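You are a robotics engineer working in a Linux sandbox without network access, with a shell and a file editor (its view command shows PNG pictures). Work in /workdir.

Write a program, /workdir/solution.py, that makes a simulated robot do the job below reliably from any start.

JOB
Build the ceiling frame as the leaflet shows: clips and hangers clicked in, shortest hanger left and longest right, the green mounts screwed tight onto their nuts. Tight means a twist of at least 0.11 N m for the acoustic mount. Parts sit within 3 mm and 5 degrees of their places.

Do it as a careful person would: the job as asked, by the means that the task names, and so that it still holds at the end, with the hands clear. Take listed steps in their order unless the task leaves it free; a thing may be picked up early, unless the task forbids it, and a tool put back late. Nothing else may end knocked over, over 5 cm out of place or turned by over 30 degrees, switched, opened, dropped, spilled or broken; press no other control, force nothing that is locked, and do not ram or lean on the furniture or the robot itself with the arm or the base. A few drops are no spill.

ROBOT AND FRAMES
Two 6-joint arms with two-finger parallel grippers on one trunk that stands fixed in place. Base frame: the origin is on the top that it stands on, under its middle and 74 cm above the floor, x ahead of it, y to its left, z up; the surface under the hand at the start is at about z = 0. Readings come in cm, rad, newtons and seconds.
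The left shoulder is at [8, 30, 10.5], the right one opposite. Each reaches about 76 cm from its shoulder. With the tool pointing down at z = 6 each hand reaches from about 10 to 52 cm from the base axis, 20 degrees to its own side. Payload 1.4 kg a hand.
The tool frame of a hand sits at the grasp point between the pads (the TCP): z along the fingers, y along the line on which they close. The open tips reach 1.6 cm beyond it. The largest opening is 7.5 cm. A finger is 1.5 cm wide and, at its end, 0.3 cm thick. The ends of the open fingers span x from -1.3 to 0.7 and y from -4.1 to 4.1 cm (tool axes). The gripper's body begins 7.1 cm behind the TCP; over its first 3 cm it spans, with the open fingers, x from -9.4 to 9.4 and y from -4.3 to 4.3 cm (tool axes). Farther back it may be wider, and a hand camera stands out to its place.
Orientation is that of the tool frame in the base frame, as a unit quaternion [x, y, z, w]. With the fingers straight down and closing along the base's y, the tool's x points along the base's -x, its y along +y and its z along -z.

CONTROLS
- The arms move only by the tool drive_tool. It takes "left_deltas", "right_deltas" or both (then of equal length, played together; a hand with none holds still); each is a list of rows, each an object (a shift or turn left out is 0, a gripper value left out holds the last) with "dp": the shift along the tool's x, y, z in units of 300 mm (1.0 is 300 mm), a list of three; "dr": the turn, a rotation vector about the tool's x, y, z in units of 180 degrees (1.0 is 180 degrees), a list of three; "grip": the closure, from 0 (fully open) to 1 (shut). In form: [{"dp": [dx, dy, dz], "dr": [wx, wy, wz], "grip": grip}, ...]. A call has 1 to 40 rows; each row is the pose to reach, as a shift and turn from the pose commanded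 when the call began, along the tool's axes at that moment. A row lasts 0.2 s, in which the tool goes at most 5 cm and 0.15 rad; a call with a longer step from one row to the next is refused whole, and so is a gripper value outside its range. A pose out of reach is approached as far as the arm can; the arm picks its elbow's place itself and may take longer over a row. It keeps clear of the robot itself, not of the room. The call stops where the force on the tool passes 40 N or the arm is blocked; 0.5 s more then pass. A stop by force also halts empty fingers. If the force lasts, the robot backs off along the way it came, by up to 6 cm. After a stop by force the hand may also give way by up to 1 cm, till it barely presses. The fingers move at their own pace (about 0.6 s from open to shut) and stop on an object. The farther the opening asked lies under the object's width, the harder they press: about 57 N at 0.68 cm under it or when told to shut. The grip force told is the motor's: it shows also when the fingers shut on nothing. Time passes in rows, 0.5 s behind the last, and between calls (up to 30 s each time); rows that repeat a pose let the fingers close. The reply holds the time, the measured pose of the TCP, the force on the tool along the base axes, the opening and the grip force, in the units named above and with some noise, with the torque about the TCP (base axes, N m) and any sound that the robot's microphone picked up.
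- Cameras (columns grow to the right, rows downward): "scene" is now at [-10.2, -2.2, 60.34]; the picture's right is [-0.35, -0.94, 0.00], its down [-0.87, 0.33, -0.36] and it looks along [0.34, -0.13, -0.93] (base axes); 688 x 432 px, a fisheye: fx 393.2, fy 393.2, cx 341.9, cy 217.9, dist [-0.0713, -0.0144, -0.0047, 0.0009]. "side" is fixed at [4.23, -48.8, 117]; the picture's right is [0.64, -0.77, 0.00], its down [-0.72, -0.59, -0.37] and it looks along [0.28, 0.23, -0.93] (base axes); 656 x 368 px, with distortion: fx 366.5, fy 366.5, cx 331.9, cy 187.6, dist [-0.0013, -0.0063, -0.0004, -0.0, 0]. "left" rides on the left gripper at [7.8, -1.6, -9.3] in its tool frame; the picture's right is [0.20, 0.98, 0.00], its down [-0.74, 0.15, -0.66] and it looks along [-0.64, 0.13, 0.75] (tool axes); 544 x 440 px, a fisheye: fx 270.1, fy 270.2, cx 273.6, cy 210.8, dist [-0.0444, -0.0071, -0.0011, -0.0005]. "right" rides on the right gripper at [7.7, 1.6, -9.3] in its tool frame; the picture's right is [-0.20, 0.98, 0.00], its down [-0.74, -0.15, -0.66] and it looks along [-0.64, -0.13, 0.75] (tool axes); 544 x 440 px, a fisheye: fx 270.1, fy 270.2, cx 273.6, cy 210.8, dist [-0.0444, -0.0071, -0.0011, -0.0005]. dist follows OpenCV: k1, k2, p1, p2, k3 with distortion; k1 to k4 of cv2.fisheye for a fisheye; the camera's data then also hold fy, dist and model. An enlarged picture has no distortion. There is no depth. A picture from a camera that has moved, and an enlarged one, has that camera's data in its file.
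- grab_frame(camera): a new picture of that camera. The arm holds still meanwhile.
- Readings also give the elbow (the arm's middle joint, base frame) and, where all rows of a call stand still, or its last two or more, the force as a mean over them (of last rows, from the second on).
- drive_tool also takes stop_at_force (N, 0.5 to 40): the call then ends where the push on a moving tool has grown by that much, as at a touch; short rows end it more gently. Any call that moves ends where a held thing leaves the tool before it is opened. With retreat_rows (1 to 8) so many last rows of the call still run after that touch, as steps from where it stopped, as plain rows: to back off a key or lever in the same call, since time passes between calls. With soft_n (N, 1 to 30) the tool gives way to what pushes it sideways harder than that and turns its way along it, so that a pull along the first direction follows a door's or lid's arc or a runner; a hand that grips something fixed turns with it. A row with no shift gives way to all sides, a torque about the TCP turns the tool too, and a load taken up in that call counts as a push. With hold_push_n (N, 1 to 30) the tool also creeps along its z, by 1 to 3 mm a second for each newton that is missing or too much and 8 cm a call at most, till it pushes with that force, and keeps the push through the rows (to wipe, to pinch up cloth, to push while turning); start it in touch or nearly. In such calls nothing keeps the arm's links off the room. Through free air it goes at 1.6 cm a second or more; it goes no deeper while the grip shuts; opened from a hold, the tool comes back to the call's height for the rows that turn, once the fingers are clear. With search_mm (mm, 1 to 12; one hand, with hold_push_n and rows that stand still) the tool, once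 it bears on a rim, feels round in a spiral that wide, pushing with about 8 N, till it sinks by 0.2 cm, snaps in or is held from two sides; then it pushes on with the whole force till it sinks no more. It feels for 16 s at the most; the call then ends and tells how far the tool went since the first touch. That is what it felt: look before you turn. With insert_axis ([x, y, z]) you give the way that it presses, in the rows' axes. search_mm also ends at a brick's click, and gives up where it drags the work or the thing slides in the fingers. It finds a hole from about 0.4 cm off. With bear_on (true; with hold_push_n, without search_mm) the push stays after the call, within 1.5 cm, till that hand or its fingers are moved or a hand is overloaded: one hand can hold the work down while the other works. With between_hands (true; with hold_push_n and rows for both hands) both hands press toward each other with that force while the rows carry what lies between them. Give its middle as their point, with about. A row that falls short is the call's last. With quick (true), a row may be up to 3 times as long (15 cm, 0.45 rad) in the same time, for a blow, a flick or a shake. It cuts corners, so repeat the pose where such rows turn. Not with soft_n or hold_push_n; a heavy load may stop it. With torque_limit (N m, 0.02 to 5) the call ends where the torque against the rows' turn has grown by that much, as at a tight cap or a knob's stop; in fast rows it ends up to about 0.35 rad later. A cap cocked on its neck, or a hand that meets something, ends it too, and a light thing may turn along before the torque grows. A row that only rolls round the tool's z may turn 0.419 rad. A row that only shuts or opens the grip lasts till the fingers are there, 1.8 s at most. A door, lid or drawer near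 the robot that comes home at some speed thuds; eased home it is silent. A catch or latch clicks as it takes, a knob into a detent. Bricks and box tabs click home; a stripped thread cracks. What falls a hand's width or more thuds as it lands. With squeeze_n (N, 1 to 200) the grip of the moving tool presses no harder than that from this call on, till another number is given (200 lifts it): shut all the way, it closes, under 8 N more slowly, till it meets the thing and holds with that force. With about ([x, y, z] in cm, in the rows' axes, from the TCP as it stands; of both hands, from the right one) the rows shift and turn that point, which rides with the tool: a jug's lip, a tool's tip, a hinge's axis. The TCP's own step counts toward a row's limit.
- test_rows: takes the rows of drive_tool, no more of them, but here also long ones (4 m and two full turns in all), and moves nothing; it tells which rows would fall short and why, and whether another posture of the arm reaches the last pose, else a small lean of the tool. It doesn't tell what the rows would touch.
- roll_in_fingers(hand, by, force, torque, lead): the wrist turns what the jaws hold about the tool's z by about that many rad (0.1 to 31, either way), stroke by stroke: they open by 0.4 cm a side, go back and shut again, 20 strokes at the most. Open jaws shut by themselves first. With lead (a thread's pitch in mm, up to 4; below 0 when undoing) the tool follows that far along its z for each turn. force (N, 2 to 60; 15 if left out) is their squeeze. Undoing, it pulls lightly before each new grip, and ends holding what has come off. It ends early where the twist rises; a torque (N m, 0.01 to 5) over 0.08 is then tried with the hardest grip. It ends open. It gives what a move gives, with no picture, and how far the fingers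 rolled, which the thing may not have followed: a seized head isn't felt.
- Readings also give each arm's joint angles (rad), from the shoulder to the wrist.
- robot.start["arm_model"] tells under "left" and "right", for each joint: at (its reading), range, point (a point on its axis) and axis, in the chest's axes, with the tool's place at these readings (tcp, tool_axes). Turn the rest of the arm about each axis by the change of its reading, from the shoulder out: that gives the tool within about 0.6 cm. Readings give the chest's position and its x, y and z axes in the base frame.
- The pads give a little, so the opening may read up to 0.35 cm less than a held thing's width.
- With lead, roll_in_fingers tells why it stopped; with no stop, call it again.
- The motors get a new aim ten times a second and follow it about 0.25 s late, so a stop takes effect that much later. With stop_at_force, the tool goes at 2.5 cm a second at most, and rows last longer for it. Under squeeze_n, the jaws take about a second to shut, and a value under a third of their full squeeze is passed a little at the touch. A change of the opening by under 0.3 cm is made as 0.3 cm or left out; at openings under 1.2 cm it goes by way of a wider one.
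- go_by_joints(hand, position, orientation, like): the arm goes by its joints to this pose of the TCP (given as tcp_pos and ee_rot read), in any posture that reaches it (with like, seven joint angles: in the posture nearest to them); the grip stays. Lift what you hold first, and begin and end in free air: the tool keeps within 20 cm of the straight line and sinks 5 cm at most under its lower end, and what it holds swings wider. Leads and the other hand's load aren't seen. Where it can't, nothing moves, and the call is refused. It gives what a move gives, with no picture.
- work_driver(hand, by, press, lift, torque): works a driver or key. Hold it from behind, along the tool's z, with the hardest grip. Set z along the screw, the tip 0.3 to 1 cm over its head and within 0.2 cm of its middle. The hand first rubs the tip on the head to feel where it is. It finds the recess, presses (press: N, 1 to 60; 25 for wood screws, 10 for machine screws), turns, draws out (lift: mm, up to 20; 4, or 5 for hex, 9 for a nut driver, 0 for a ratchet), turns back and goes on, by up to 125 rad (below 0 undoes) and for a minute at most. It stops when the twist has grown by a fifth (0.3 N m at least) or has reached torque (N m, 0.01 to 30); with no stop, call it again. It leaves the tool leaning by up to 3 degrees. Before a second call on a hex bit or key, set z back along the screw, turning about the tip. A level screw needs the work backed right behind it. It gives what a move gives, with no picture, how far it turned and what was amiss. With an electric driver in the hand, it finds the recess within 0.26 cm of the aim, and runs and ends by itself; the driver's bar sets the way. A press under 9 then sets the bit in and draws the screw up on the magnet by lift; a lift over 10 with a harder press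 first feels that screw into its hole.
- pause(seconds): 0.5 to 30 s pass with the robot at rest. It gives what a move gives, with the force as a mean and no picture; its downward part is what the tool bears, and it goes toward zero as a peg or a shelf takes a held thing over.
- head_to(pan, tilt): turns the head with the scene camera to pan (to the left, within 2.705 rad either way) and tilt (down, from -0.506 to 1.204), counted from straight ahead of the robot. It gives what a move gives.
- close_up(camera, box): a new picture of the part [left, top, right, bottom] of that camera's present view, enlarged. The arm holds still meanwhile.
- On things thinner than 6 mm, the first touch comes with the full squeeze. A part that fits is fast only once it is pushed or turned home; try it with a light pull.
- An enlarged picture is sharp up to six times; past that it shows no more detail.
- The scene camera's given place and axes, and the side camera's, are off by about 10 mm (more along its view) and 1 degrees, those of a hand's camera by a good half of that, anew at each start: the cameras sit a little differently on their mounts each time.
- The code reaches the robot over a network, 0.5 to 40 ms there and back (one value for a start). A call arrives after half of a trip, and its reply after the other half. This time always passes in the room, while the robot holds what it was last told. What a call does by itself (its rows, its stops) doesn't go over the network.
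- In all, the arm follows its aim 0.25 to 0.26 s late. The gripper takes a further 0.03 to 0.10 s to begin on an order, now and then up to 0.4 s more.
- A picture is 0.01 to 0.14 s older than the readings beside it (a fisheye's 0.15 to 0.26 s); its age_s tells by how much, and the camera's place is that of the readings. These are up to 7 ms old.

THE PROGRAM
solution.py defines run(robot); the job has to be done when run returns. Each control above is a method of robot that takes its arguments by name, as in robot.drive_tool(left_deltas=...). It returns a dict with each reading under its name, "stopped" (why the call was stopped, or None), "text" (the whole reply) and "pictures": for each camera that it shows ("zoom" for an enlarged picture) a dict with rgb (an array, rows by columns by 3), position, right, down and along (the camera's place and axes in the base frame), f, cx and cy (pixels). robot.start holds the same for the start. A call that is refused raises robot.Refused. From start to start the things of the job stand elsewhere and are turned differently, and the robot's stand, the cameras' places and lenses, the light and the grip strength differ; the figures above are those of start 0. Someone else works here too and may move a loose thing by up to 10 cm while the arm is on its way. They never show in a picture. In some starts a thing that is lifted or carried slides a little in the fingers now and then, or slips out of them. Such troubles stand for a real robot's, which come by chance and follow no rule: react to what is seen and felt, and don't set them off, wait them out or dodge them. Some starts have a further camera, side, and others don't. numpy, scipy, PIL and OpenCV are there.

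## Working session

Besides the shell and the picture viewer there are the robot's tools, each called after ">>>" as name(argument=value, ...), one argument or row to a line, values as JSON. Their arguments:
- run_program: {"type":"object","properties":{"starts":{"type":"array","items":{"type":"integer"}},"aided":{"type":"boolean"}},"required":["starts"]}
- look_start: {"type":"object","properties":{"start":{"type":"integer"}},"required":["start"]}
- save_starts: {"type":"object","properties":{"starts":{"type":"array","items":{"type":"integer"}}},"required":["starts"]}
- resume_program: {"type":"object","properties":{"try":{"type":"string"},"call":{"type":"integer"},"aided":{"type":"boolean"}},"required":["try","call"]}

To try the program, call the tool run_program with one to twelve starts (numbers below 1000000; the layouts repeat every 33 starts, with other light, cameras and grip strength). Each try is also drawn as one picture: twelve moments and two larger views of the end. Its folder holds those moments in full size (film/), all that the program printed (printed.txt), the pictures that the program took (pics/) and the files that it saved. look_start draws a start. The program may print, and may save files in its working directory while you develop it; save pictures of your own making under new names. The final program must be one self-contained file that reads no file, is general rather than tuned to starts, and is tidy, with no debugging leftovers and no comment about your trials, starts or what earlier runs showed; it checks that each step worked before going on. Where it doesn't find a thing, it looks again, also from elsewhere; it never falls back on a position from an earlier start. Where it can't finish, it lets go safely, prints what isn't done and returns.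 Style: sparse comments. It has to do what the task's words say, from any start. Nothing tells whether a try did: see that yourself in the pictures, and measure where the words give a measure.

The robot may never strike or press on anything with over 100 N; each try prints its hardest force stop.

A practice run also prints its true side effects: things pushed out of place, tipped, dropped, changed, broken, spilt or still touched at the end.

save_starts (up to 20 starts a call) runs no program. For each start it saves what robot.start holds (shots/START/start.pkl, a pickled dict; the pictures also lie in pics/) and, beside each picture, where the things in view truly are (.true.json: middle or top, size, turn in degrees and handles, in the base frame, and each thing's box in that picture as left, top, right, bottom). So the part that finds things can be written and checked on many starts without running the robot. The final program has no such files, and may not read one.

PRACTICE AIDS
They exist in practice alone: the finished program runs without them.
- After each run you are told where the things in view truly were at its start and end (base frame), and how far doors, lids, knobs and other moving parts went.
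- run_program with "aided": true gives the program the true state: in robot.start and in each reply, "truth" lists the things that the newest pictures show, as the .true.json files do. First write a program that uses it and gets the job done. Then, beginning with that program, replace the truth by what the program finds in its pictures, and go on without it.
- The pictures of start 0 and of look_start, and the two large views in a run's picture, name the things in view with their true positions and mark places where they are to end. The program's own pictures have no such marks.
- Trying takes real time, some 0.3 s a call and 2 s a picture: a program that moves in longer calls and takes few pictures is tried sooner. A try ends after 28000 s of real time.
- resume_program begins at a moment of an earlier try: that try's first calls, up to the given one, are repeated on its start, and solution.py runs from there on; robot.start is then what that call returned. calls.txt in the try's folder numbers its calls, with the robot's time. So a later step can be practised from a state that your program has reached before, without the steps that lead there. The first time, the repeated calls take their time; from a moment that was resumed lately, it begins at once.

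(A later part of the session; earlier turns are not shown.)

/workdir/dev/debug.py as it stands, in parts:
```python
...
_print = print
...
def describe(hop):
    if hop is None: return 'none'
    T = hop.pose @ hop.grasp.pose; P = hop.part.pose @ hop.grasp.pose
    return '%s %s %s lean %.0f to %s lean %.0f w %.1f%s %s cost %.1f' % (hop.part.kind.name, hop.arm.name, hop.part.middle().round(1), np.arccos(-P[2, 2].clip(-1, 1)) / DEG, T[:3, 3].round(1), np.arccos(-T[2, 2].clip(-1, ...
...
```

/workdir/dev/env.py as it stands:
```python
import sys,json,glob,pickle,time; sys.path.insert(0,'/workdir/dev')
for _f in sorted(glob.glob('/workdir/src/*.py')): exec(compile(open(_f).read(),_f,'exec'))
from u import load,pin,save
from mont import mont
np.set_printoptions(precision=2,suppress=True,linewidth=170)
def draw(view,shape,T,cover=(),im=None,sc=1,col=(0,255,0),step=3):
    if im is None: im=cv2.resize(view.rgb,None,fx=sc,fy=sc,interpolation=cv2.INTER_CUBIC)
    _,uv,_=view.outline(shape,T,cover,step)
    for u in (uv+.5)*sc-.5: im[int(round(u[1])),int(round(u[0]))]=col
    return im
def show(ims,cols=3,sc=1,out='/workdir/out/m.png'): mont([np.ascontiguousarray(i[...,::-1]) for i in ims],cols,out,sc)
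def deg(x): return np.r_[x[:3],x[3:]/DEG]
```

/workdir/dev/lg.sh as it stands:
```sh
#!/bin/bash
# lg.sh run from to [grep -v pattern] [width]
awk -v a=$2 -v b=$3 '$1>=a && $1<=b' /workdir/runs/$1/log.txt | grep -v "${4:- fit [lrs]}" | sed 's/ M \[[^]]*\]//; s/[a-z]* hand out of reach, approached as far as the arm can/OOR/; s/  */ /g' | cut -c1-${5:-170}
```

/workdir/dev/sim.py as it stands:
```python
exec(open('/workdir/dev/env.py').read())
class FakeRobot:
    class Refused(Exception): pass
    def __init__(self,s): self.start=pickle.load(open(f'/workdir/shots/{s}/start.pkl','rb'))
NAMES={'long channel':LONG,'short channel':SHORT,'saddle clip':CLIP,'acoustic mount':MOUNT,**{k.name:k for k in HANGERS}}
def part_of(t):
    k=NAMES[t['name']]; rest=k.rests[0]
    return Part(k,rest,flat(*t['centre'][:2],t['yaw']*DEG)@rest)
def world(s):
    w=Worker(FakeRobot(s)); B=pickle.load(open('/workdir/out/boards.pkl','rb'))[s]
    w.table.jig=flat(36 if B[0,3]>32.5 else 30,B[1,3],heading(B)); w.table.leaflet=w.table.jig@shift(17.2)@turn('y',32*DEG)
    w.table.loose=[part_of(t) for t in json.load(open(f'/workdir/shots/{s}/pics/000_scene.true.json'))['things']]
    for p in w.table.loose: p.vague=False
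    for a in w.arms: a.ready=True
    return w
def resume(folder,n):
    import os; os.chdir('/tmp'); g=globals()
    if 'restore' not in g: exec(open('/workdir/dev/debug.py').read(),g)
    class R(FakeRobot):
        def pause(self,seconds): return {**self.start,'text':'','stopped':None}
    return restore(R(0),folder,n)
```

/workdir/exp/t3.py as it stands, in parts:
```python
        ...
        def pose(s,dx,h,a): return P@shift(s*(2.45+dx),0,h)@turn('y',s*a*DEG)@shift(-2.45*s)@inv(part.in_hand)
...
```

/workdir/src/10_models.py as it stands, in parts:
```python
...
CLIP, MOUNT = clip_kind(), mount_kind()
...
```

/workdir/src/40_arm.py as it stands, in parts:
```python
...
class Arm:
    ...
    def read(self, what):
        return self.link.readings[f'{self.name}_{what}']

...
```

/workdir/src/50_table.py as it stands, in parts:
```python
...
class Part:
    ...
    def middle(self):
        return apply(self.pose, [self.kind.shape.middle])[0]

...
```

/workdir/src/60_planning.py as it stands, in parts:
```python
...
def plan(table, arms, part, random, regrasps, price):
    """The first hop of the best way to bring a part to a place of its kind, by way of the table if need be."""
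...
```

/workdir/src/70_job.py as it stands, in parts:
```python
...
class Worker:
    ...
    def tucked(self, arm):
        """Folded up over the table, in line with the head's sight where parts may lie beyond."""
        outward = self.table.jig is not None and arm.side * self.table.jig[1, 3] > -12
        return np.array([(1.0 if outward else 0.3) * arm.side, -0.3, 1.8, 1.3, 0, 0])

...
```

```bash
cd /workdir && grep " EXAM \| HOP \|PRINT" runs/048_start26/log.txt | awk '$1>1430' | sed 's/  */ /g' | cut -c1-125 | head -24; echo; dev/lg.sh 048_start26 858 871 ' fit [s]' 170 | head -24; cat > /tmp/t.py <<'E'
exec(open('/workdir/dev/sim.py').read())
for f,n in (('048_start15',1320),('048_start15',1384),('048_start15',1467)):
    w=resume(f,n)[0]
    for a in w.arms: a.q=lambda a=a:w.tucked(a)
    p=w.table.loose[0]; _print(p.middle(),p.pose[2,2],[p.rest is r for r in MOUNT.all_rests])
    for rg,pr in ((2,.8),(4,4),(6,4)):
        h=plan(w.table,w.arms,p,w.random,rg,pr); _print(rg,pr,describe(h))
E
python3 /tmp/t.py
```

```text
1440 2300.2 EXAM mount around [ 6. -12. 4.] score 0.32 at [ 3.5 -11.1 5.9] tilt 147 []
1448 2318.0 EXAM mount around [ 1. -10. 19.] score 0.14 at [ 3.2 -11.3 6.5] tilt 31 []
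1449 2326.9 HOP mount right [ 39.9 -19.6 5.9] lean 69 to [ 47.5 -45.6 2.3] lean 41 w 3.2 spot cost 17.2
1456 2340.4 PRINT Setback: the right hand has met something
1457 2341.4 HOP mount right [ 39.7 -19.6 5.4] lean 13 to [ 39.9 -20. 7.5] lean 13 w 3.2 rough spot cost 0.2
1461 2355.2 HOP mount right [ 39.6 -19.2 5.5] lean 14 to [ 39.7 -19.9 7.5] lean 14 w 3.2 rough spot cost 0.2
1493 2402.7 EXAM mount around [-12. 9. 4.] score 0.06 at [-9.1 10.1 3.6] tilt 59 []
1501 2423.5 EXAM mount around [-12. -38. 2.] score 0.44 at [-12.1 -37.9 1.7] tilt 179 []
1502 2428.3 HOP mount right [ 24. -46.2 1.5] lean 9 to [ 24. -46.1 3.5] lean 9 w 3.2 rough spot cost -1.0
1522 2458.4 HOP mount right [ 23.2 -49.9 1.5] lean 5 to [ 23.2 -49.8 3.5] lean 5 w 3.2 rough spot cost -0.9
1542 2488.4 HOP mount right [ 16.2 -52.5 1.5] lean 1 to [ 16.2 -52.5 3.5] lean 1 w 3.2 rough spot cost -1.0
1561 2519.6 HOP mount right [ 20.4 -49.6 1.5] lean 2 to [ 20.4 -49.5 3.5] lean 2 w 3.2 rough spot cost -1.0
1582 2550.4 HOP mount right [ 16.1 -59.2 1.5] lean 5 to [ 16.2 -59.2 3.5] lean 5 w 3.2 rough spot cost -0.9
1604 2589.7 HOP mount right [ 30.4 -35.8 1.5] lean 5 to [ 30.3 -35.8 3.5] lean 5 w 3.2 rough spot cost -0.8
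1623 2620.3 HOP mount right [ 26.5 -37.4 1.5] lean 2 to [ 26.5 -37.4 3.5] lean 2 w 3.2 rough spot cost -1.0
1643 2649.6 HOP mount right [ 28.1 -31.8 1.5] lean 12 to [ 28.1 -31.9 3.5] lean 12 w 3.2 rough spot cost -0.9
1664 2682.4 HOP mount right [ 33.5 -35.4 1.5] lean 2 to [ 33.5 -35.4 3.5] lean 2 w 3.2 rough spot cost -0.9
1683 2713.5 HOP mount right [ 23.7 -45.9 1.5] lean 4 to [ 23.7 -45.9 3.5] lean 4 w 3.2 rough spot cost -1.0
1703 2746.2 HOP mount right [ 29.5 -38.4 1.5] lean 5 to [ 29.5 -38.4 3.5] lean 5 w 3.2 rough spot cost -1.0
1723 2775.7 HOP mount right [ 28.4 -43.3 1.5] lean 7 to [ 28.3 -43.2 3.5] lean 7 w 3.2 rough spot cost -0.8
1742 2803.9 HOP mount right [ 16.5 -55.3 1.5] lean 7 to [ 16.4 -55.3 3.5] lean 7 w 3.2 rough spot cost -1.0
1761 2832.3 PRINT Not done: mount

 858 1232.3 . drive l 10 [36.45 23.95 15.33] F [-1.9 0.6 -2.6] w 7.46 0.1 
 860 1238.9 . drive l 30 [35.86 35.05 16.04] F [0.3 0.8 0.4] w 7.46 0.0 
 861 1238.9 fit left pic 859 frame s 0.00 0.00 n 0 p 0 sur 0.0 [0. 0. 0. 0. 0. 0.]
 861 1238.9 fit left pic 861 frame s 0.73 0.73 n 70 p 33 sur 1.8 [-0.16 0.18 -0.41 0.38 -0.16 -0.2 ]
 861 1238.9 EXAM medium hanger around [ 5. 35. 2.] score 0.36 at [ 4.3 32.8 1.1] tilt 90 [([3.0, 34.0, 1.0], 90)]
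 861 1238.9 KNOWN mmo(44,14) mmo(67,24) mmo(60,20) lha(15,40) mha(41,24) missing []
 862 1246.6 HOP medium hanger left [41. 24.3 1.3] lean 38 to [13.4 -2.7 8.9] lean 52 w 1.0 spot cost 7.6
 862 1246.6 > pick left medium hanger 
 863 1249.3 . drive l 8 [37.72 19.93 5.29] F [-0.6 2.6 -0.4] w 3.17 0.1 
 864 1249.3 fit left pic 864 medium hanger s 0.65 0.70 n 306 p 45 sur 1.0 [-0.02 -0.01 0.12 0.17 0.73 -0.05]
 864 1249.3 fit left pic 864 medium hanger s 0.65 0.70 n 306 p 45 sur 1.0 [-0.02 -0.01 0.12 0.16 0.73 -0.05]
 865 1251.1 . drive l 4 [38.51 20.31 4.21] F [ 0.6 -0.2 2.1] w 3.17 0.1 
 866 1252.2 . drive l 3 [38.57 20.3 4.11] F [-0.1 -1.5 1.7] w 3.17 0.0 the left forearm leant on something, up to 8 N
 867 1253.3 . drive l 3 [38.62 20.28 3.96] F [ 0.7 -2.6 2.9] w 3.17 0.1 the left forearm leant on something, up to 9 N
 868 1254.4 . drive l 3 [38.53 20.31 3.91] F [-0.6 -0.5 4.8] w 3.17 0.1 the left forearm leant on something, up to 10 N
 869 1254.4 fit left pic 869 medium hanger s 0.65 0.69 n 312 p 49 sur 1.4 [-0.05 -0.27 -0.39 -0.39 0.59 -0.46]
 869 1254.4 fit left pic 869 medium hanger s 0.65 0.69 n 312 p 49 sur 1.0 [-0.05 -0.27 -0.39 -0.39 0.59 -0.46]
 870 1256.3 . drive l 6 [37.88 23.07 2.02] F [-1.1 1.2 1.2] w 3.17 0.1 the left forearm leant on something, up to 17 N | stops so far: 1, the hardest at 52 N | stopped in
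 870 1256.3 ! trouble in pick the left hand has met something
 870 1256.3 PRINT Setback: the left hand has met something
 871 1257.3 HOP medium hanger left [40.9 24.6 1.3] lean 22 to [ 12.6 -11.2 8.6] lean 68 w 1.0 spot cost 7.9
 871 1257.3 > pick left medium hanger 
[51.14 10.74  1.46] -1.0 [False, True, False]
2 0.8 none
4 4 none
6 4 none
[27.32 17.54  1.46] -1.0 [False, True, False]
2 0.8 none
4 4 none
6 4 none
[ 13.69 -10.12   1.46] -1.0 [False, True, False]
2 0.8 none
4 4 none
6 4 none
```

```bash
cd /workdir && wc -l src/*.py dev/*.py exp/*.py && ls /tmp/src_bak* -d && cat /tmp/t.py
```

```text
   196 src/00_geometry.py
   205 src/10_models.py
   283 src/20_vision.py
    91 src/30_kinematics.py
   298 src/40_arm.py
   306 src/50_table.py
   218 src/60_planning.py
   249 src/70_job.py
   338 src/80_skills.py
    30 dev/bench.py
    11 dev/bench2.py
    11 dev/bench3.py
     6 dev/build.py
    34 dev/cad.py
    28 dev/cad_board.py
    18 dev/cad_board2.py
    35 dev/cad_clip2.py
    30 dev/cad_f.py
    21 dev/cad_f2.py
    25 dev/cad_f3.py
    49 dev/cad_parts.py
    17 dev/cal1.py
    33 dev/cal2.py
    23 dev/cal3.py
    11 dev/cmp.py
   108 dev/debug.py
    16 dev/drops.py
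     4 dev/ed.py
    12 dev/env.py
    17 dev/fits.py
   218 dev/geo0.py
    17 dev/leaf.py
    17 dev/mont.py
    15 dev/rect_f.py
     7 dev/refit.py
    21 dev/sim.py
    27 dev/t_chg.py
     9 dev/t_diff.py
    17 dev/t_exam.py
    13 dev/t_fall.py
     8 dev/t_hand.py
     6 dev/t_looks.py
    21 dev/t_obj.py
    35 dev/t_plan.py
    15 dev/t_seam.py
    30 dev/t_snatch.py
    32 dev/t_spot.py
    47 dev/t_survey.py
    22 dev/t_truth.py
    22 dev/t_why.py
    26 dev/u.py
    30 exp/base0.py
    24 exp/collect1.py
    25 exp/drop.py
    63 exp/gather.py
     9 exp/hand.py
    19 exp/ik.py
    12 exp/t1.py
     9 exp/t10.py
    24 exp/t11.py
    18 exp/t12.py
    12 exp/t13.py
    27 exp/t2.py
    27 exp/t3.py
    29 exp/t4.py
    19 exp/t5.py
     2 exp/t6.py
    17 exp/t7.py
    41 exp/t8.py
     8 exp/t9.py
    57 exp/v1.py
     1 exp/which.py
  3821 total
/tmp/src_bak1
/tmp/src_bak2
/tmp/src_bak3
/tmp/src_bak4
/tmp/src_bak5
/tmp/src_bak6
exec(open('/workdir/dev/sim.py').read())
for f,n in (('048_start15',1320),('048_start15',1384),('048_start15',1467)):
    w=resume(f,n)[0]
    for a in w.arms: a.q=lambda a=a:w.tucked(a)
    p=w.table.loose[0]; _print(p.middle(),p.pose[2,2],[p.rest is r for r in MOUNT.all_rests])
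    for rg,pr in ((2,.8),(4,4),(6,4)):
        h=plan(w.table,w.arms,p,w.random,rg,pr); _print(rg,pr,describe(h))
```

```bash
cd /workdir && cat src/00_geometry.py src/10_models.py
```

```text
"""Builds the ceiling frame: channels, clips, hangers and mounts, in the leaflet's order.

Lengths are in cm. Poses are 4x4 matrices; twists are (shift, rotation vector).
"""
import itertools

import cv2
import numpy as np
from scipy.spatial.transform import Rotation

DEG = np.pi / 180


class Trouble(Exception):
    """A step did not work."""


class Blocked(Trouble):
    """The hand has met something on its way."""


class Lost(Trouble):
    """A part is no longer where it was known to be."""

    def __init__(self, part):
        super().__init__(f'the {part.kind.name} is gone')
        part.lost = True


# ---------------------------------------------------------------- geometry

def shift(x=0.0, y=0.0, z=0.0):
    T = np.eye(4)
    T[:3, 3] = x, y, z
    return T


def turn(axis, angle):
    """Rotation about x, y or z by an angle, or by an array of angles."""
    i = 'xyz'.index(axis)
    j, k = (i + 1) % 3, (i + 2) % 3
    T = np.zeros(np.shape(angle) + (4, 4))
    T[..., i, i] = T[..., 3, 3] = 1
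    T[..., j, j] = T[..., k, k] = np.cos(angle)
    T[..., k, j] = np.sin(angle)
    T[..., j, k] = -T[..., k, j]
    return T


def inv(T):
    out = np.zeros_like(T)
    out[..., :3, :3] = np.swapaxes(T[..., :3, :3], -1, -2)
    out[..., :3, 3:] = -out[..., :3, :3] @ T[..., :3, 3:]
    out[..., 3, 3] = 1
    return out


def apply(T, points):
    return np.asarray(points) @ np.swapaxes(T[..., :3, :3], -1, -2) + T[..., None, :3, 3]


def twist(x):
    x = np.asarray(x, float)
    T = np.zeros(x.shape[:-1] + (4, 4))
    T[..., :3, :3] = Rotation.from_rotvec(x[..., 3:]).as_matrix()
    T[..., :3, 3] = x[..., :3]
    T[..., 3, 3] = 1
    return T


def untwist(T):
    return np.concatenate([T[..., :3, 3], Rotation.from_matrix(T[..., :3, :3]).as_rotvec()], -1)


def adjoint(T):
    """Takes a small twist in the frame T to the frame that T is given in."""
    R = T[:3, :3]
    return np.block([[R, np.cross(T[:3, 3], R.T).T], [np.zeros((3, 3)), R]])


def moved(cov, T):
    A = adjoint(T)
    return A @ cov @ A.T


def spread(shifts, degrees):
    """Covariance of a twist."""
    return np.diag(np.r_[np.broadcast_to(shifts, 3), np.broadcast_to(degrees, 3) * DEG] ** 2)


def gap(A, B):
    """Distance and angle (degrees) between two poses."""
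    x = untwist(inv(A) @ B)
    return np.linalg.norm(x[..., :3], axis=-1), np.linalg.norm(x[..., 3:], axis=-1) / DEG


def heading(T):
    return np.arctan2(T[1, 0] - T[0, 1], T[0, 0] + T[1, 1])


def flat(x, y, yaw):
    return shift(x, y) @ turn('z', yaw)


def rectangle(x0, x1, y0, y1, z, inset=0.0):
    x0, x1 = min(x0, x1) + inset, max(x0, x1) - inset
    y0, y1 = min(y0, y1) + inset, max(y0, y1) - inset
    return np.array([(x0, y0, z), (x1, y0, z), (x1, y1, z), (x0, y1, z)])


def circle(r, z, n=24):
    a = np.arange(n) * 2 * np.pi / n
    return np.c_[r * np.cos(a), r * np.sin(a), np.full(n, z)]


def box(x0, x1, y0, y1, z0, z1):
    return np.array([rectangle(x0, x1, y0, y1, z0), rectangle(x0, x1, y0, y1, z1)])


def cylinder(r, z0, z1, n=24):
    return np.array([circle(r, z0, n), circle(r, z1, n)])


class Shape:
    """A body made of convex solids, each a stack of rings of corners; telltale weighs what sets it apart."""

    def __init__(self, solids, telltale=lambda x, y, z: np.isfinite(x)):
        self.solids, self.telltale = solids, telltale
        starts, ends, faces1, faces2, planes = [], [], [], [], []
        for S in solids:
            rings, n, _ = S.shape
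            nxt = np.roll(S, -1, 1)
            sides = np.cross(nxt[1:] - S[:-1], S[1:] - nxt[:-1]).reshape(-1, 3)
            caps = [np.cross(S[i] - S[i].mean(0), nxt[i] - S[i].mean(0)).sum(0) for i in (0, -1)]
            normals = np.vstack([sides, caps])
            at = np.vstack([S[:-1].reshape(-1, 3), S[0, 0], S[-1, 0]])
            normals /= np.linalg.norm(normals, axis=1, keepdims=True)
            normals *= np.sign(((at - S.mean((0, 1))) * normals).sum(1))[:, None]
            planes.append(np.c_[normals, (normals * at).sum(1)])
            sides = normals[:-2].reshape(rings - 1, n, 3)
            bands = np.concatenate([np.tile(normals[-2], (1, n, 1)), sides, np.tile(normals[-1], (1, n, 1))])
            starts += [S, S[:-1]]
            ends += [nxt, S[1:]]
            faces1 += [bands[:-1], sides]
            faces2 += [bands[1:], np.roll(sides, 1, 1)]
        self.starts, self.ends, self.faces1, self.faces2 = (
            np.vstack([a.reshape(-1, 3) for a in group]) for group in (starts, ends, faces1, faces2))
        self.smooth = (self.faces1 * self.faces2).sum(1) > 0.93
        self.planes = np.vstack(planes)
        self.first = np.cumsum([0] + [len(p) for p in planes[:-1]])
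        self.low, self.high = self.starts.min(0), self.starts.max(0)
        self.middle = (self.low + self.high) / 2
        self.radius = np.linalg.norm(self.high - self.middle)
        past1, past2, outside = (self.distance((self.starts + self.ends) / 2 + 0.01 * (a * self.faces1 + b * self.faces2))
                                 for a, b in ((1, -1), (-1, 1), (1, 1)))
        self.seam = (np.minimum(past1, past2) < 0) & (outside > 0) & ~self.smooth

    def emphasis(self, points):
        """Weights that give the telltale points up to half of the say."""
        marks = self.telltale(*points.T)
        return np.where(marks, marks * np.clip((marks == 0).sum() / (marks.sum() + 1), 1, 10), 1)

    def placed(self, T):
        return [apply(T, S) for S in self.solids]

    def distance(self, points):
        """No more than the distance from each point to the body; below 0 inside it."""
        return np.maximum.reduceat(points @ self.planes[:, :3].T - self.planes[:, 3], self.first, -1).min(-1)

    def hides(self, eye, points, slack=0.0):
        """Which points lie behind the body, grown by slack, as seen from eye."""
        rays = points - eye
        length = np.linalg.norm(rays, axis=1)
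        hidden = np.linalg.norm(np.cross(rays, self.middle - eye), axis=1) < (self.radius + slack) * length
        if hidden.any():
            rate = (self.planes[:, :3] @ rays[hidden].T).astype('f4') + np.float32(1e-9)
            t = (self.planes[:, 3:] - self.planes[:, :3] @ eye[:, None] + slack - 0.004).astype('f4') / rate
            enter = np.maximum.reduceat(np.where(rate < 0, t, 0), self.first)
            leave = np.minimum.reduceat(np.where(rate < 0, 9, t), self.first)
            hidden[hidden] = (enter < np.minimum(leave, 1 - 0.03 / length[hidden])).any(0)
        return hidden

    def edge_points(self, eye, step):
        """Edge numbers and fractions along them of points that face eye, about step rad apart."""
        sight = eye - (self.starts + self.ends) / 2
        far = np.linalg.norm(sight, axis=1)
        sight /= far[:, None]
        c1, c2 = (self.faces1 * sight).sum(1), (self.faces2 * sight).sum(1)
        shown = np.where(self.smooth, c1 * c2 < 0, np.maximum(c1, c2) > 0.05) & ~self.seam
        n = np.linalg.norm(np.cross(self.ends - self.starts, sight), axis=1) / far / step
        n = np.where(shown & (n > 0.3), np.clip(n, 1, 150), 0).astype(int)
        edge = np.repeat(np.arange(len(n)), n)
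        return edge, (np.arange(len(edge)) - np.repeat(np.cumsum(n) - n, n) + 0.5) / n[edge]

    def at(self, edge, fraction):
        return self.starts[edge] + fraction[:, None] * (self.ends[edge] - self.starts[edge])
# ---------------------------------------------------------------- the things

SIDES = (1, -1)
ROWS = (10.5, 0.0, -10.5)
COLUMNS = (7.2, -7.2)
UPRIGHT, DOWN = np.eye(4), turn('y', np.pi)


def jig_shape():
    def block(x0, x1, y0, y1, top):
        return np.array([rectangle(x0, x1, y0, y1, 1.2), rectangle(x0, x1, y0, y1, top - 0.3),
                         rectangle(x0, x1, y0, y1, top, 0.3)])

    def pocket(end, top):
        return Shape([block(end, end + 1.34, -3.71, 3.71, top)]
                     + [block(end - 1.26, end, 2.41 * s, 3.71 * s, top) for s in SIDES])

    solids = [box(-13.5, 13.5, -17, 17, 0, 1.2)]
    for s in SIDES:
        for y in ROWS:
            solids += pocket(11.56, 4.1).placed(flat(0, y, (1 - s) * np.pi / 2))
        for x in COLUMNS:
            solids += pocket(15.06, 2.3).placed(flat(x, 0, s * np.pi / 2))
        solids += [cylinder(0.37, 1.2, 1.22, 16) + [12.3 * s, 15.8 * t, 0] for t in SIDES]
    return Shape(solids)


def channel_shape(length, tabs):
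    a = length / 2
    solids = [box(-a, a, -2.35, 2.35, 0, 0.08)]
    for s in SIDES:
        solids += [box(-a, a, 2.27 * s, 2.35 * s, 0.08, 1.72), box(-a, a, 1.75 * s, 2.35 * s, 1.72, 1.8)]
        if tabs:
            solids.append(np.array([rectangle(x * s, 1.68 * s, -1.2, 1.2, z)
                                    for x, z in ((1.35, 0.08), (1.35, 0.45), (1.6, 0.75))]))
    return Shape(solids, lambda x, y, z: (np.abs(x) > a - 0.01) | (np.abs(y) < 1.3))


def clip_shape(ribs):
    solids = [box(-2.7, 2.7, -2.11, 2.11, 2.84, 3.07), cylinder(0.36, 3.07, 3.09, 16)]
    solids += [box(-2.23, 2.23, 1.14 * s, 1.52 * s, 3.07, 3.12) for s in SIDES if ribs]
    for s in SIDES:
        solids.append(box(2.45 * s, 2.7 * s, -2.11, 2.11, 1.19, 2.84))
        solids.append(np.array([rectangle(2.45 * s, 2.7 * s, -y, y, z, inset)
                                for y, z, inset in ((1.47, 0, 0.1), (1.7, 0.4, 0), (1.7, 1.19, 0))]))
    return Shape(solids)


def hanger_shape(length):
    return Shape([np.array([rectangle(-1.3, 1.3, -1.7, 1.7, 0, 0.36), rectangle(-1.3, 1.3, -1.7, 1.7, 0.4)]),
                  box(-1.3, 1.3, 1.46, 1.7, 0.4, 2.82), box(-1.3, 1.3, -1.46, -1.7, 0.4, 2.82),
                  box(-1.3, 1.3, -1.7, 1.7, 2.82, 3.08), cylinder(0.575, 3.08, 3.58, 6),
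                  cylinder(0.575, length - 1.57, length - 1.07, 6),
                  np.array([circle(0.27, 3.58), circle(0.27, length - 0.12), circle(0.19, length)])],
                 lambda x, y, z: (z > 4) * (1 + ((z > length - 0.13) | (np.hypot(x, y) > 0.4))))


def mount_shape():
    return Shape([cylinder(1.58, 0, 0.3), cylinder(1.45, 0.3, 2.6), cylinder(1.9, 2.6, 2.9),
                  cylinder(0.38, 2.9, 2.92, 16)])


def finger_shape(opening):
    def ring(z, thick, side):
        u = (1.6 - z) / 6.4
        back, inner = -0.7 - 5.8 * u, -0.05 + 0.36 * u
        corners = ((0.6, inner), (back, inner), (back, (inner + thick) / 2), (0.6, thick))
        return [(x, side * (opening / 2 + y), z) for x, y in corners]

    levels = ((1.6, 0.27), (-1.02, 0.736), (-4.8, 2.33))
    return Shape([np.array([ring(*a, s), ring(*b, s)]) for s in SIDES for a, b in zip(levels, levels[1:])])


def hand_balls(opening, side):
    """The gripper and its camera as balls (x, y, z, radius) in the tool frame."""
    finger = [(0.45, 1.45, 0.16), (-0.6, 1.45, 0.16), (0.35, 0.4, 0.27), (-1.55, 0.4, 0.25), (0.25, -1, 0.4),
              (-1.3, -1, 0.35), (-2.7, -1, 0.3), (-0.2, -2.8, 0.8), (-2.2, -2.8, 0.65), (-4.1, -2.8, 0.5),
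              (-0.5, -4.4, 1.15), (-2.8, -4.3, 1.05), (-5, -4.3, 1.0)] + [(x, -6, 1.45) for x in (-0.6, -3.1, -5.6, -8.1)]
    return np.array([(x, s * (opening / 2 + r), z, r) for x, z, r in finger for s in SIDES]
                    + [(x, y, -8.6, 2.0) for x in (-4.4, -1.2, -7.6) for y in (-3.2, 0, 3.2)]
                    + [(-4.4, 0, -12, 3.6), (3.5, -0.8 * side, -12.5, 1.6), (8.4, -1.7 * side, -9.8, 2.3)])


class Grasp:
    """A tool pose in a part's frame. A final one serves to fit the part, a rough one only to shift it."""

    def __init__(self, pose, width, final, price):
        self.pose, self.width, self.final, self.price = pose, width, final, price
        self.rough = price >= 2


def pinches(point, width, headings, leans, depth, final=(), price=0.0, cants=(0,), tilt=UPRIGHT):
    """Grasps with the middle of the fingertips depth past point; a positive lean lowers the camera."""
    return [Grasp(shift(*point) @ inv(tilt) @ turn('z', h * DEG) @ turn('x', cant * DEG) @ turn('y', -lean * DEG)
                  @ DOWN @ shift(z=depth - 1.6), width, lean in final, price + abs(cant) / 20)
            for h in headings for lean in leans for cant in cants]


class Kind:
    """A sort of part. Its odd rests and grasps are for when it has fallen; least is the score of a true sighting."""

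    def __init__(self, name, shape, least, entry, symmetry, tilts, grasps, spans, odd_tilts=(), odd_grasps=(),
                 boxes=None):
        self.name, self.shape, self.least, self.entry, self.spans = name, shape, least, entry, spans
        self.alike = turn('z', np.arange(symmetry) * 2 * np.pi / symmetry)
        self.rests = [self.rest(tilt) for tilt in tilts]
        self.all_rests = self.rests + [self.rest(tilt) for tilt in odd_tilts]
        self.grasps, self.all_grasps = grasps, grasps + list(odd_grasps)
        self.boxes = np.array(boxes or [(shape.low, shape.high)], float)
        self.family, self.detailed = [self], shape
        balls = []
        for low, high in self.boxes:
            r = min((high - low).min() / 2, 1.0)
            grid = [np.linspace(a + r, b - r, int(np.ceil((b - a - 2 * r) / 2.5)) + 1) for a, b in zip(low, high)]
            balls += [(*p, r) for p in itertools.product(*grid)]
        self.balls = np.array(balls)

    def rest(self, tilt):
        """The pose in which the part, turned so, lies on the table with its middle over the origin."""
        middle = apply(tilt, [self.shape.middle])[0]
        return shift(-middle[0], -middle[1], -apply(tilt, self.shape.starts)[:, 2].min()) @ tilt

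    def jolt(self, random, far):
        """A random turn about the part's middle that moves its ends by about far."""
        half = self.shape.high - self.shape.middle
        angles = np.minimum(far / np.sqrt(half @ half - half ** 2), 0.45) * random.normal(size=3)
        return shift(*self.shape.middle) @ twist(np.r_[0, 0, 0, angles]) @ shift(*-self.shape.middle)


def channel_kind(name, length):
    grasps = []
    for lean, s in itertools.product(range(-24, 41, 8), SIDES):
        height, way = 0.7 + 0.6 * abs(np.sin(lean * DEG)), ([90 - 90 * s], [lean], 0)
        for x in (0, 3, -3, 6, -6):
            grasps += pinches((x - 0.9 * s, 0, height), 4.7, *way, final=[lean], price=abs(x) / 4)
        for x, y in itertools.product((3.5, -3.5), (2.05, -2.05)):
            grasps += pinches((x - 0.9 * s, y, height + 0.1), 0.6, *way, price=2)
    spans = [(shift(x, 0, 1.1), 4.7) for x in range(-9, 10, 3)]
    return Kind(name, channel_shape(length, length < 25), 0.42, 1.1, 2, [UPRIGHT], grasps, spans)


def clip_kind():
    grasps = pinches((0, 0, 2.1), 5.4, (90, 270), range(-36, 55, 6), 0.5, final=range(-30, 43))
    grasps += pinches((0, 0, 2.95), 4.2, (0, 180), range(-36, 61, 6), 0.7)
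    grasps += pinches((0, 0, 2.4), 5.4, (70, 90, 110, 250, 270, 290), (40, 46, 52), 0.5, price=2, cants=CANTS)
    odd = pinches((0, 0, 1.8), 5.4, (90, 270), range(60, 320, 8), 0.5, price=0.3)
    for s in SIDES:
        odd += pinches((2.57 * s, 0, 1.7), 4.2, (0, 180), range(0, 360, 8), 0.5, price=0.5)
    spans = [(shift(0, y, z) @ turn('z', np.pi / 2), 5.4) for y in (-1.2, 0, 1.2) for z in (1.2, 2.3)]
    spans += [(shift(x, 0, z), 4.2) for x, z in ((0, 2.95), (1.5, 2.95), (2.57, 2.6), (2.57, 1.6))]
    return Kind('clip', clip_shape(False), 0.44, 2.9, 2, [UPRIGHT], grasps, spans,
                [DOWN, turn('x', np.pi / 2), turn('y', np.pi / 2)], odd)


def hanger_kind(name, length, droop, hold, width):
    lying, on_wall = turn('y', (90 + droop) * DEG), turn('y', (90 + 1.45 * droop) * DEG) @ turn('z', np.pi / 2)
    grasps = pinches((0, 0, length - 1.3), 1.0, (0, 180), range(-30, 43, 6), 0.6, final=range(-30, 43))
    grasps += pinches((0, 0, hold), width, (0, 180), range(52, 141, 8), 0.4)
    grasps += pinches((-0.4, 0, 1.8), 3.4, (0, 180), range(-24, 49, 8), 0.4, price=2, tilt=lying)
    grasps += pinches((-0.9, 0, 1.6), 4.0, [h for h in range(0, 360, 30) if h % 180], range(16, 49, 8), 0.4,
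                      price=3, tilt=lying)
    odd = pinches((0, 0, hold), width, (60, 90, 120, 240, 270, 300), range(4, 141, 8), 0.4, price=0.3)
    odd += pinches((0, 0, 1.7), 3.4, (0, 180), range(48, 313, 12), 0.4, price=0.6)
    odd += pinches((0, 0, 2.9), 2.6, (90, 270), [*range(48, 133, 12), *range(228, 313, 12)], 0.4, price=0.6)
    boxes = [((-1.3, -1.7, 0), (1.3, 1.7, 3.1)), ((-0.5, -0.5, 3.1), (0.5, 0.5, length))]
    spans = [(shift(z=z), 3.4) for z in (1, 2.2)] + [(shift(z=z) @ turn('z', np.pi / 2), 2.6) for z in (0.3, 2.9)]
    spans += [(shift(z=z) @ turn('z', a * DEG), 0.6) for z in (4.6, length - 2.5) for a in range(0, 180, 45)]
    return Kind(name, hanger_shape(length), 0.34, 1.75, 2, [lying, UPRIGHT], grasps, spans, [on_wall], odd, boxes)


def mount_kind():
    grasps = pinches((0, 0, 2.75), 3.8, range(0, 360, 15), range(0, 57, 8), 0.8, final=range(41))
    grasps += pinches((0, 0, 2.5), 3.8, range(0, 360, 8), (46, 52), 0.7, price=2, cants=CANTS)
    odd = pinches((0, 0, 2.75), 3.8, (0, 180), [*range(64, 137, 8), *range(-136, -23, 8)], 0.6, price=0.3)
    odd += pinches((0, 0, 0.15), 3.16, range(0, 360, 15), range(-180, -123, 8), 0.6, price=0.3)
    odd += pinches((0, 0, 0.15), 3.16, range(0, 360, 15), (132, 140, 148), 0.6, price=0.3)
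    spans = [(shift(z=z), width) for z, width in ((0.15, 3.16), (1.4, 2.9), (2.75, 3.8))]
    spans += [(shift(0.7, 0, 1.45) @ turn('x', np.pi / 2), 2.9)]
    return Kind('mount', mount_shape(), 0.42, 1.0, 24, [UPRIGHT], grasps, spans, [DOWN, turn('y', 83 * DEG)], odd)


CANTS = (0, 20, -20)
CHANNELS = LONG, SHORT = channel_kind('long channel', 30), channel_kind('short channel', 23)
CLIP, MOUNT = clip_kind(), mount_kind()
HANGERS = [hanger_kind('short hanger', 7.5, 0, 6.2, 1.0), hanger_kind('medium hanger', 9.5, 0, 8.2, 1.0),
           hanger_kind('long hanger', 11.5, 6, 7.0, 0.58)]
CLIP.detailed = clip_shape(True)
LONG.family = SHORT.family = CHANNELS
HANGERS[0].family = HANGERS[1].family = HANGERS[2].family = HANGERS
JIG = jig_shape()
LEAFLET = Shape([box(0, 0.3, -21.15, 21.15, 0, 30.2)])

# The head's pole and the arms' bases as boxes, and the balls round a hand that the robot keeps off them
STAND = [(shift(), (-4.4, -4.4, 0), (4.4, 4.4, 7.4), 0),
         (shift(0.6, 0, 9) @ turn('y', -20 * DEG), (-2, -2.1, 0), (2, 2.1, 60), 0),
         *[(shift(6, 30 * s), (-3.5, -y, 0), (3.5, y, z), 0) for s in SIDES for y, z in ((10.9, 7), (3.5, 13.3))]]
PEDESTALS = Shape([apply(T, box(*np.c_[low, high].ravel())) for T, low, high, _ in STAND[:1] + STAND[2:]])
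GUARD = np.array([(-3.95, 0, -7.15, 7.4), (8.3, -1.85, -11.3, 2), (-0.35, 3.5, -0.5, 2), (-0.35, -3.5, -0.5, 2)])

# The places in the jig's frame, step by step
STEPS = [[(LONG, shift(x, 0, 1.2) @ turn('z', np.pi / 2)) for x in COLUMNS],
         [(SHORT, shift(0, y, 3.0)) for y in ROWS],
         [(CLIP, shift(x, y, 1.9) @ turn('z', np.pi / 2)) for x in COLUMNS for y in ROWS],
         *[[(kind, shift(0, y, 3.08))] for kind, y in zip(HANGERS, ROWS)],
         [(MOUNT, shift(0, y, 2.01 + kind.shape.high[2])) for kind, y in zip(HANGERS, ROWS)]]
```

```bash
cd /workdir && cat src/60_planning.py
```

```text
# ---------------------------------------------------------------- planning

BACK = shift(z=-4)


def off_body(arm, q, held=None):
    """How far the hand, with what it holds, keeps from the stand and from its own upper arm."""
    frames, balls = chain(arm.base, q), GUARD * (1, arm.side, 1, 1)
    if held:
        balls = np.vstack([balls, held.balls_in_hand()])
    middles = apply(frames[-1], balls[:, :3])
    offset, upper = middles - frames[1][..., None, :3, 3], frames[1][..., None, :3, 2]
    along = np.clip((offset * upper).sum(-1, keepdims=True), 0, 26.4)
    distance = np.minimum(np.linalg.norm(offset - along * upper, axis=-1) - 4.4, Obstacles(STAND).distance(middles))
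    return (distance - balls[:, 3]).min(-1)


def clearance(arm, q, obstacles, opening, held=None):
    """The least distance between the arm, with what it holds, and anything else."""
    middles, radii = arm.balls(q, opening, held)
    distance = np.minimum(middles[..., 2], obstacles.distance(middles))
    return np.minimum(off_body(arm, q, held), (distance - radii).min(-1))


def route(arm, goal, obstacles, opening, random):
    """Joint angles to pass through on a clear way to goal."""
    start = arm.q()
    ends = np.array([start, goal])
    room = clearance(arm, ends, obstacles, opening, arm.held)
    ends_at = arm.frames(ends)[-1][:, :3, 3]

    def clear(path, margin):
        q = between(path, 0.03)
        away = np.linalg.norm(arm.frames(q)[-1][:, None, :3, 3] - ends_at, axis=-1)
        wanted = np.minimum((room + away * margin / 10 - 0.2).min(1), margin)
        return all((clearance(arm, q[k::4], obstacles, opening, arm.held) >= wanted[k::4]).all()
                   for k in range(min(4, len(q))))

    for margin, wildness in itertools.product((2.0, 1.2), (0.0, 0.04, 0.08, 0.15, 0.3, 0.5, 0.8)):
        paths = []
        for _ in range(60 if wildness else 1):
            vias = start + np.outer((random.uniform(0, 0.35), random.uniform(0.65, 1)), goal - start)
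            vias += wildness * (random.normal(size=6) * 0.5 + random.normal(size=(2, 6)) * 0.5
                                + [0, -1.0, 0, -0.6, 0, 0]) * [0.5, 1, 1, 1, 0.5, 1]
            paths.append([start, *np.clip(vias, LOW + 0.03, HIGH - 0.03), goal])
        for path in sorted(paths, key=lambda path: np.abs(np.diff(path, axis=0)).sum()):
            if clear(path, margin):
                return path
    return None


def effort(arm, tools):
    """How awkward each tool pose is for the arm; infinite where it is out of reach or too near the table."""
    cost = np.full(tools.shape[:-2], np.inf)
    where = np.array(tools[..., 2, 2] < -0.3)
    v = arm.calibration.values
    q = joints(arm.base @ twist(v[:6]), tools[where]) - v[6:12]
    spare = np.minimum(room_in_joints(q), q[:, 2] - 0.17) - (0.015 if arm.held else 0.035)
    where[where.copy()] = spare > 0
    tools, q, spare = tools[where], q[spare > 0], spare[spare > 0]
    balls = hand_balls(5, arm.side)[[0, 1, 2, 3, -14, -13, -9, -7, -6, -4, -1]]
    low = (apply(tools, balls[:, :3])[..., 2] - balls[:, 3]).min(-1) < 0.1
    room, near = np.full(len(q), 9.0), ~low & (tools[:, 0, 3] < 30)
    if near.any():
        room[near] = off_body(arm, q[near] - v[12:18] * gravity_torques(q[near]))
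    stretched = np.interp(q[:, 2], (0.2, 0.55, 0.8), (3, 0.5, 0))
    cost[where] = (1.5 * (1 + tools[:, 2, 2]) + 0.02 / (spare + 0.02) + stretched
                   + 0.4 * np.maximum(3.5 - room, 0) ** 2 + np.where(low | (room < 0), np.inf, 0))
    return cost


def opening_for(arm, tools, width, obstacles):
    """The widest of a few openings with which the hand has room in these poses, or None."""
    for opening in np.minimum(width + np.array([2.2, 1.6, 1.1]), 7.5):
        if clearance(arm, arm.solve(np.array(tools)), obstacles, opening).min() > 0.1:
            return opening


class Hop:
    """One carry of a part: by which arm, in which grasp, to which pose, and that in a rest or at a place."""

    def __init__(self, cost, part, arm, grasp, pose, rest, place=None):
        self.cost, self.part, self.arm, self.grasp = cost, part, arm, grasp
        self.pose, self.rest, self.place = pose, rest, place


def free_spots(table, part, obstacles, random, room, rests=None):
    """Poses and rests on the table in which the part has room, many of them near where it is."""
    kind, spots = part.kind, []
    for rest in rests or (kind.all_rests if part.fallen() else kind.rests):
        poses = turn('z', random.integers(24, size=4000) * 15 * DEG)
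        poses[:, :2, 3] = random.uniform((8, -70), (56, 70), (4000, 2))
        poses[::4, :2, 3] = random.normal(part.middle()[:2], 9, (1000, 2))
        poses = poses @ rest @ random.choice(kind.alike, 4000)
        feet = apply(poses, kind.balls[:, :3]) * [1, 1, 0]
        free = table.on_top(feet, 8).all(1) & (obstacles.distance(feet).min(1) > room)
        spots += [(pose, rest, None) for pose in poses[free][:(150 if kind is MOUNT else 300 if part.fallen() else 700)]]
    return spots


def plan(table, arms, part, random, regrasps, price):
    """The first hop of the best way to bring a part to a place of its kind, by way of the table if need be."""
    kind, obstacles, places = part.kind, table.obstacles(but=[part]), table.places_for(part)
    stops = [(part.pose, part.rest, None)]
    stops += free_spots(table, part, obstacles, random, 4 - price / 3) if regrasps else []
    spots = len(stops)
    stops += [(table.jig @ place @ alike, None, place) for place in places for alike in kind.alike[:2]]
    grasps = [grasp for grasp in (kind.all_grasps if part.fallen() else kind.grasps) if grasp.price <= price]
    grasps += [part.grasp] * part.held()
    holds = np.array([grasp.pose for grasp in grasps])
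    holds[-1] = inv(part.in_hand) if part.held() else holds[-1]
    tools = np.array([stop[0] for stop in stops])[:, None] @ holds
    above = tools @ BACK
    above[1:spots] = shift(z=2) @ tools[1:spots] @ shift(z=-1)
    above[spots:] = shift(z=kind.entry + 1.5) @ tools[spots:]
    cost = np.array([effort(arm, tools) + effort(arm, above) for arm in arms]) + [grasp.price for grasp in grasps]
    cost[:, spots:] *= [2 if grasp.final else np.inf for grasp in grasps]
    cost[:, np.outer([stop[1] is not part.rest for stop in stops], [grasp.rough for grasp in grasps])] = np.inf
    for a, arm in enumerate(arms):
        cost[a] += arm.reluctance(tools)
    checked = set()
    if part.held():
        first = [arm.held is part for arm in arms].index(True), 0, len(grasps) - 1
        cost[:, 0], cost[first] = np.inf, 0
        checked.add(first)

    def passes(a, p, g):
        if (a, p, g) not in checked:
            checked.add((a, p, g))
            way = tools[p, g], tools[p, g] @ shift(z=-1), above[p, g]
            if not opening_for(arms[a], way, grasps[g].width - 0.3 * (p >= spots), obstacles):
                cost[a, p, g] = np.inf
        return np.isfinite(cost[a, p, g])

    for _ in range(600):
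        ahead = [np.r_[np.full(spots, np.inf), np.zeros(len(stops) - spots)]]
        for _ in range(1 + regrasps):
            holding = (cost + ahead[-1][:, None])[:, 1:].min(1)
            ahead.append(np.minimum(ahead[0], 2.5 + (cost + holding[:, None]).min((0, 2))))
        total, p, hops = ahead[-1][0], 0, []
        if not np.isfinite(total):
            return None
        for remaining in ahead[-2::-1]:
            if p < spots:
                then = cost + remaining[:, None]
                then[:, 0] = np.inf
                a, g = np.unravel_index((cost[:, p] + then.min(1)).argmin(), holding.shape)
                hops.append((a, g, p, then[a, :, g].argmin()))
                p = hops[-1][3]
        if all([passes(a, p, g) and passes(a, to, g) for a, g, p, to in hops]):
            a, g, _, to = hops[0]
            return Hop(total, part, arms[a], grasps[g], *stops[to])
    return None


def next_hop(table, arms, parts, random):
    """The best hop for any of the parts; simple ways are tried first."""
    hops = []
    for regrasps, price, fair in ((0, 0.8, 6.5), (2, 0.8, 12), (4, 4, 0)):
        hops += [hop for part in parts if (hop := plan(table, arms, part, random, regrasps, price))]
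        if any(hop.cost < fair for hop in hops):
            break
    return min(hops, key=lambda hop: hop.cost, default=None)


def snatch(table, arms, part, random, count=30000):
    """A first hop for a part that is hemmed in: the roomiest of many rough grasps from all sides."""
    kind, obstacles = part.kind, table.obstacles(but=[part])
    which = random.integers(len(kind.spans), size=count)
    cants, depths = random.uniform(-0.45, 0.45, count), random.uniform(0.2, 0.9, count)
    holds = (random.choice(kind.alike, count) @ np.array([span for span, _ in kind.spans])[which]
             @ turn('x', np.pi * random.integers(2, size=count)) @ turn('y', random.uniform(0, 2 * np.pi, count))
             @ turn('x', cants) @ twist(np.outer(depths - 1.6, (0, 0, 1, 0, 0, 0))))
    tools = part.pose @ holds
    hops = []
    for arm, (i, (_, width)) in itertools.product(arms, enumerate(kind.spans)):
        some = np.flatnonzero(which == i)
        cost = effort(arm, tools[some]) + effort(arm, tools[some] @ BACK) + arm.reluctance(tools[some])
        some, cost = some[np.isfinite(cost)], cost[np.isfinite(cost)]
        if len(some):
            balls = hand_balls(width + 1.1, arm.side)
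            own = (kind.shape.distance(apply(holds[some], balls[:, :3])) - balls[:, 3]).min(1)
            way = np.array([tools[some] @ shift(z=-back) for back in (0, 1, 2.5, 4)] + [shift(z=1.5) @ tools[some]])
            room = clearance(arm, arm.solve(way), obstacles, width + 1.1).min(0)
            cost += 4 * np.abs(cants[some]) - 2 * depths[some] + 1 / np.clip(room + 0.2, 1e-3, 1.5)
            hops += [Hop(c, part, arm, Grasp(holds[j], width, False, 2), part.pose, part.rest)
                     for c, j in zip(cost, some) if c < 99 and own[some == j] > 0]
    return min(hops, key=lambda hop: hop.cost, default=None)


def spot_aside(table, arm, random):
    """The handiest free pose and rest for the held part, or else those that it came from."""
    part, obstacles = arm.held, table.obstacles()
    as_found = [part.kind.rest(part.pose)] if part.grasp.rough else None
    spots = [(pose, part.rest if as_found else rest)
             for pose, rest, _ in free_spots(table, part, obstacles, random, 3, as_found)]
    tools = np.reshape([pose for pose, _ in spots], (-1, 4, 4)) @ inv(part.in_hand)
    above = shift(z=2) @ tools @ shift(z=-1)
    cost = effort(arm, tools) + effort(arm, above)
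    for i in np.argsort(cost)[:40]:
        if np.isfinite(cost[i]) and opening_for(arm, [tools[i], above[i]], part.width, obstacles):
            return spots[i]
    return part.pose, part.rest


def turning_range(arm, seat, obstacles):
    """The longest row of tool poses, clockwise, in which the arm can hold the mount that sits at seat."""
    best = []
    for lean in range(0, 49, 6):
        grasps = pinches((0, 0, 2.75), 3.8, range(180, -360, -6), [lean], 0.8)
        tools = shift(*seat[:3, 3]) @ np.array([grasp.pose for grasp in grasps])
        q = arm.solve(np.array([tools, shift(z=1.5) @ tools]))
        free = ((room_in_joints(q) > 0.04) & (q[..., 2] > 0.25)).all(0) & (clearance(arm, q[0], obstacles, 5) > 0.6)
        ends = np.flatnonzero(np.diff(np.r_[0, free, 0])).reshape(-1, 2)
        for first, last in ends:
            if last - first > 1.1 * len(best):
                best = tools[first:last]
    return best
```

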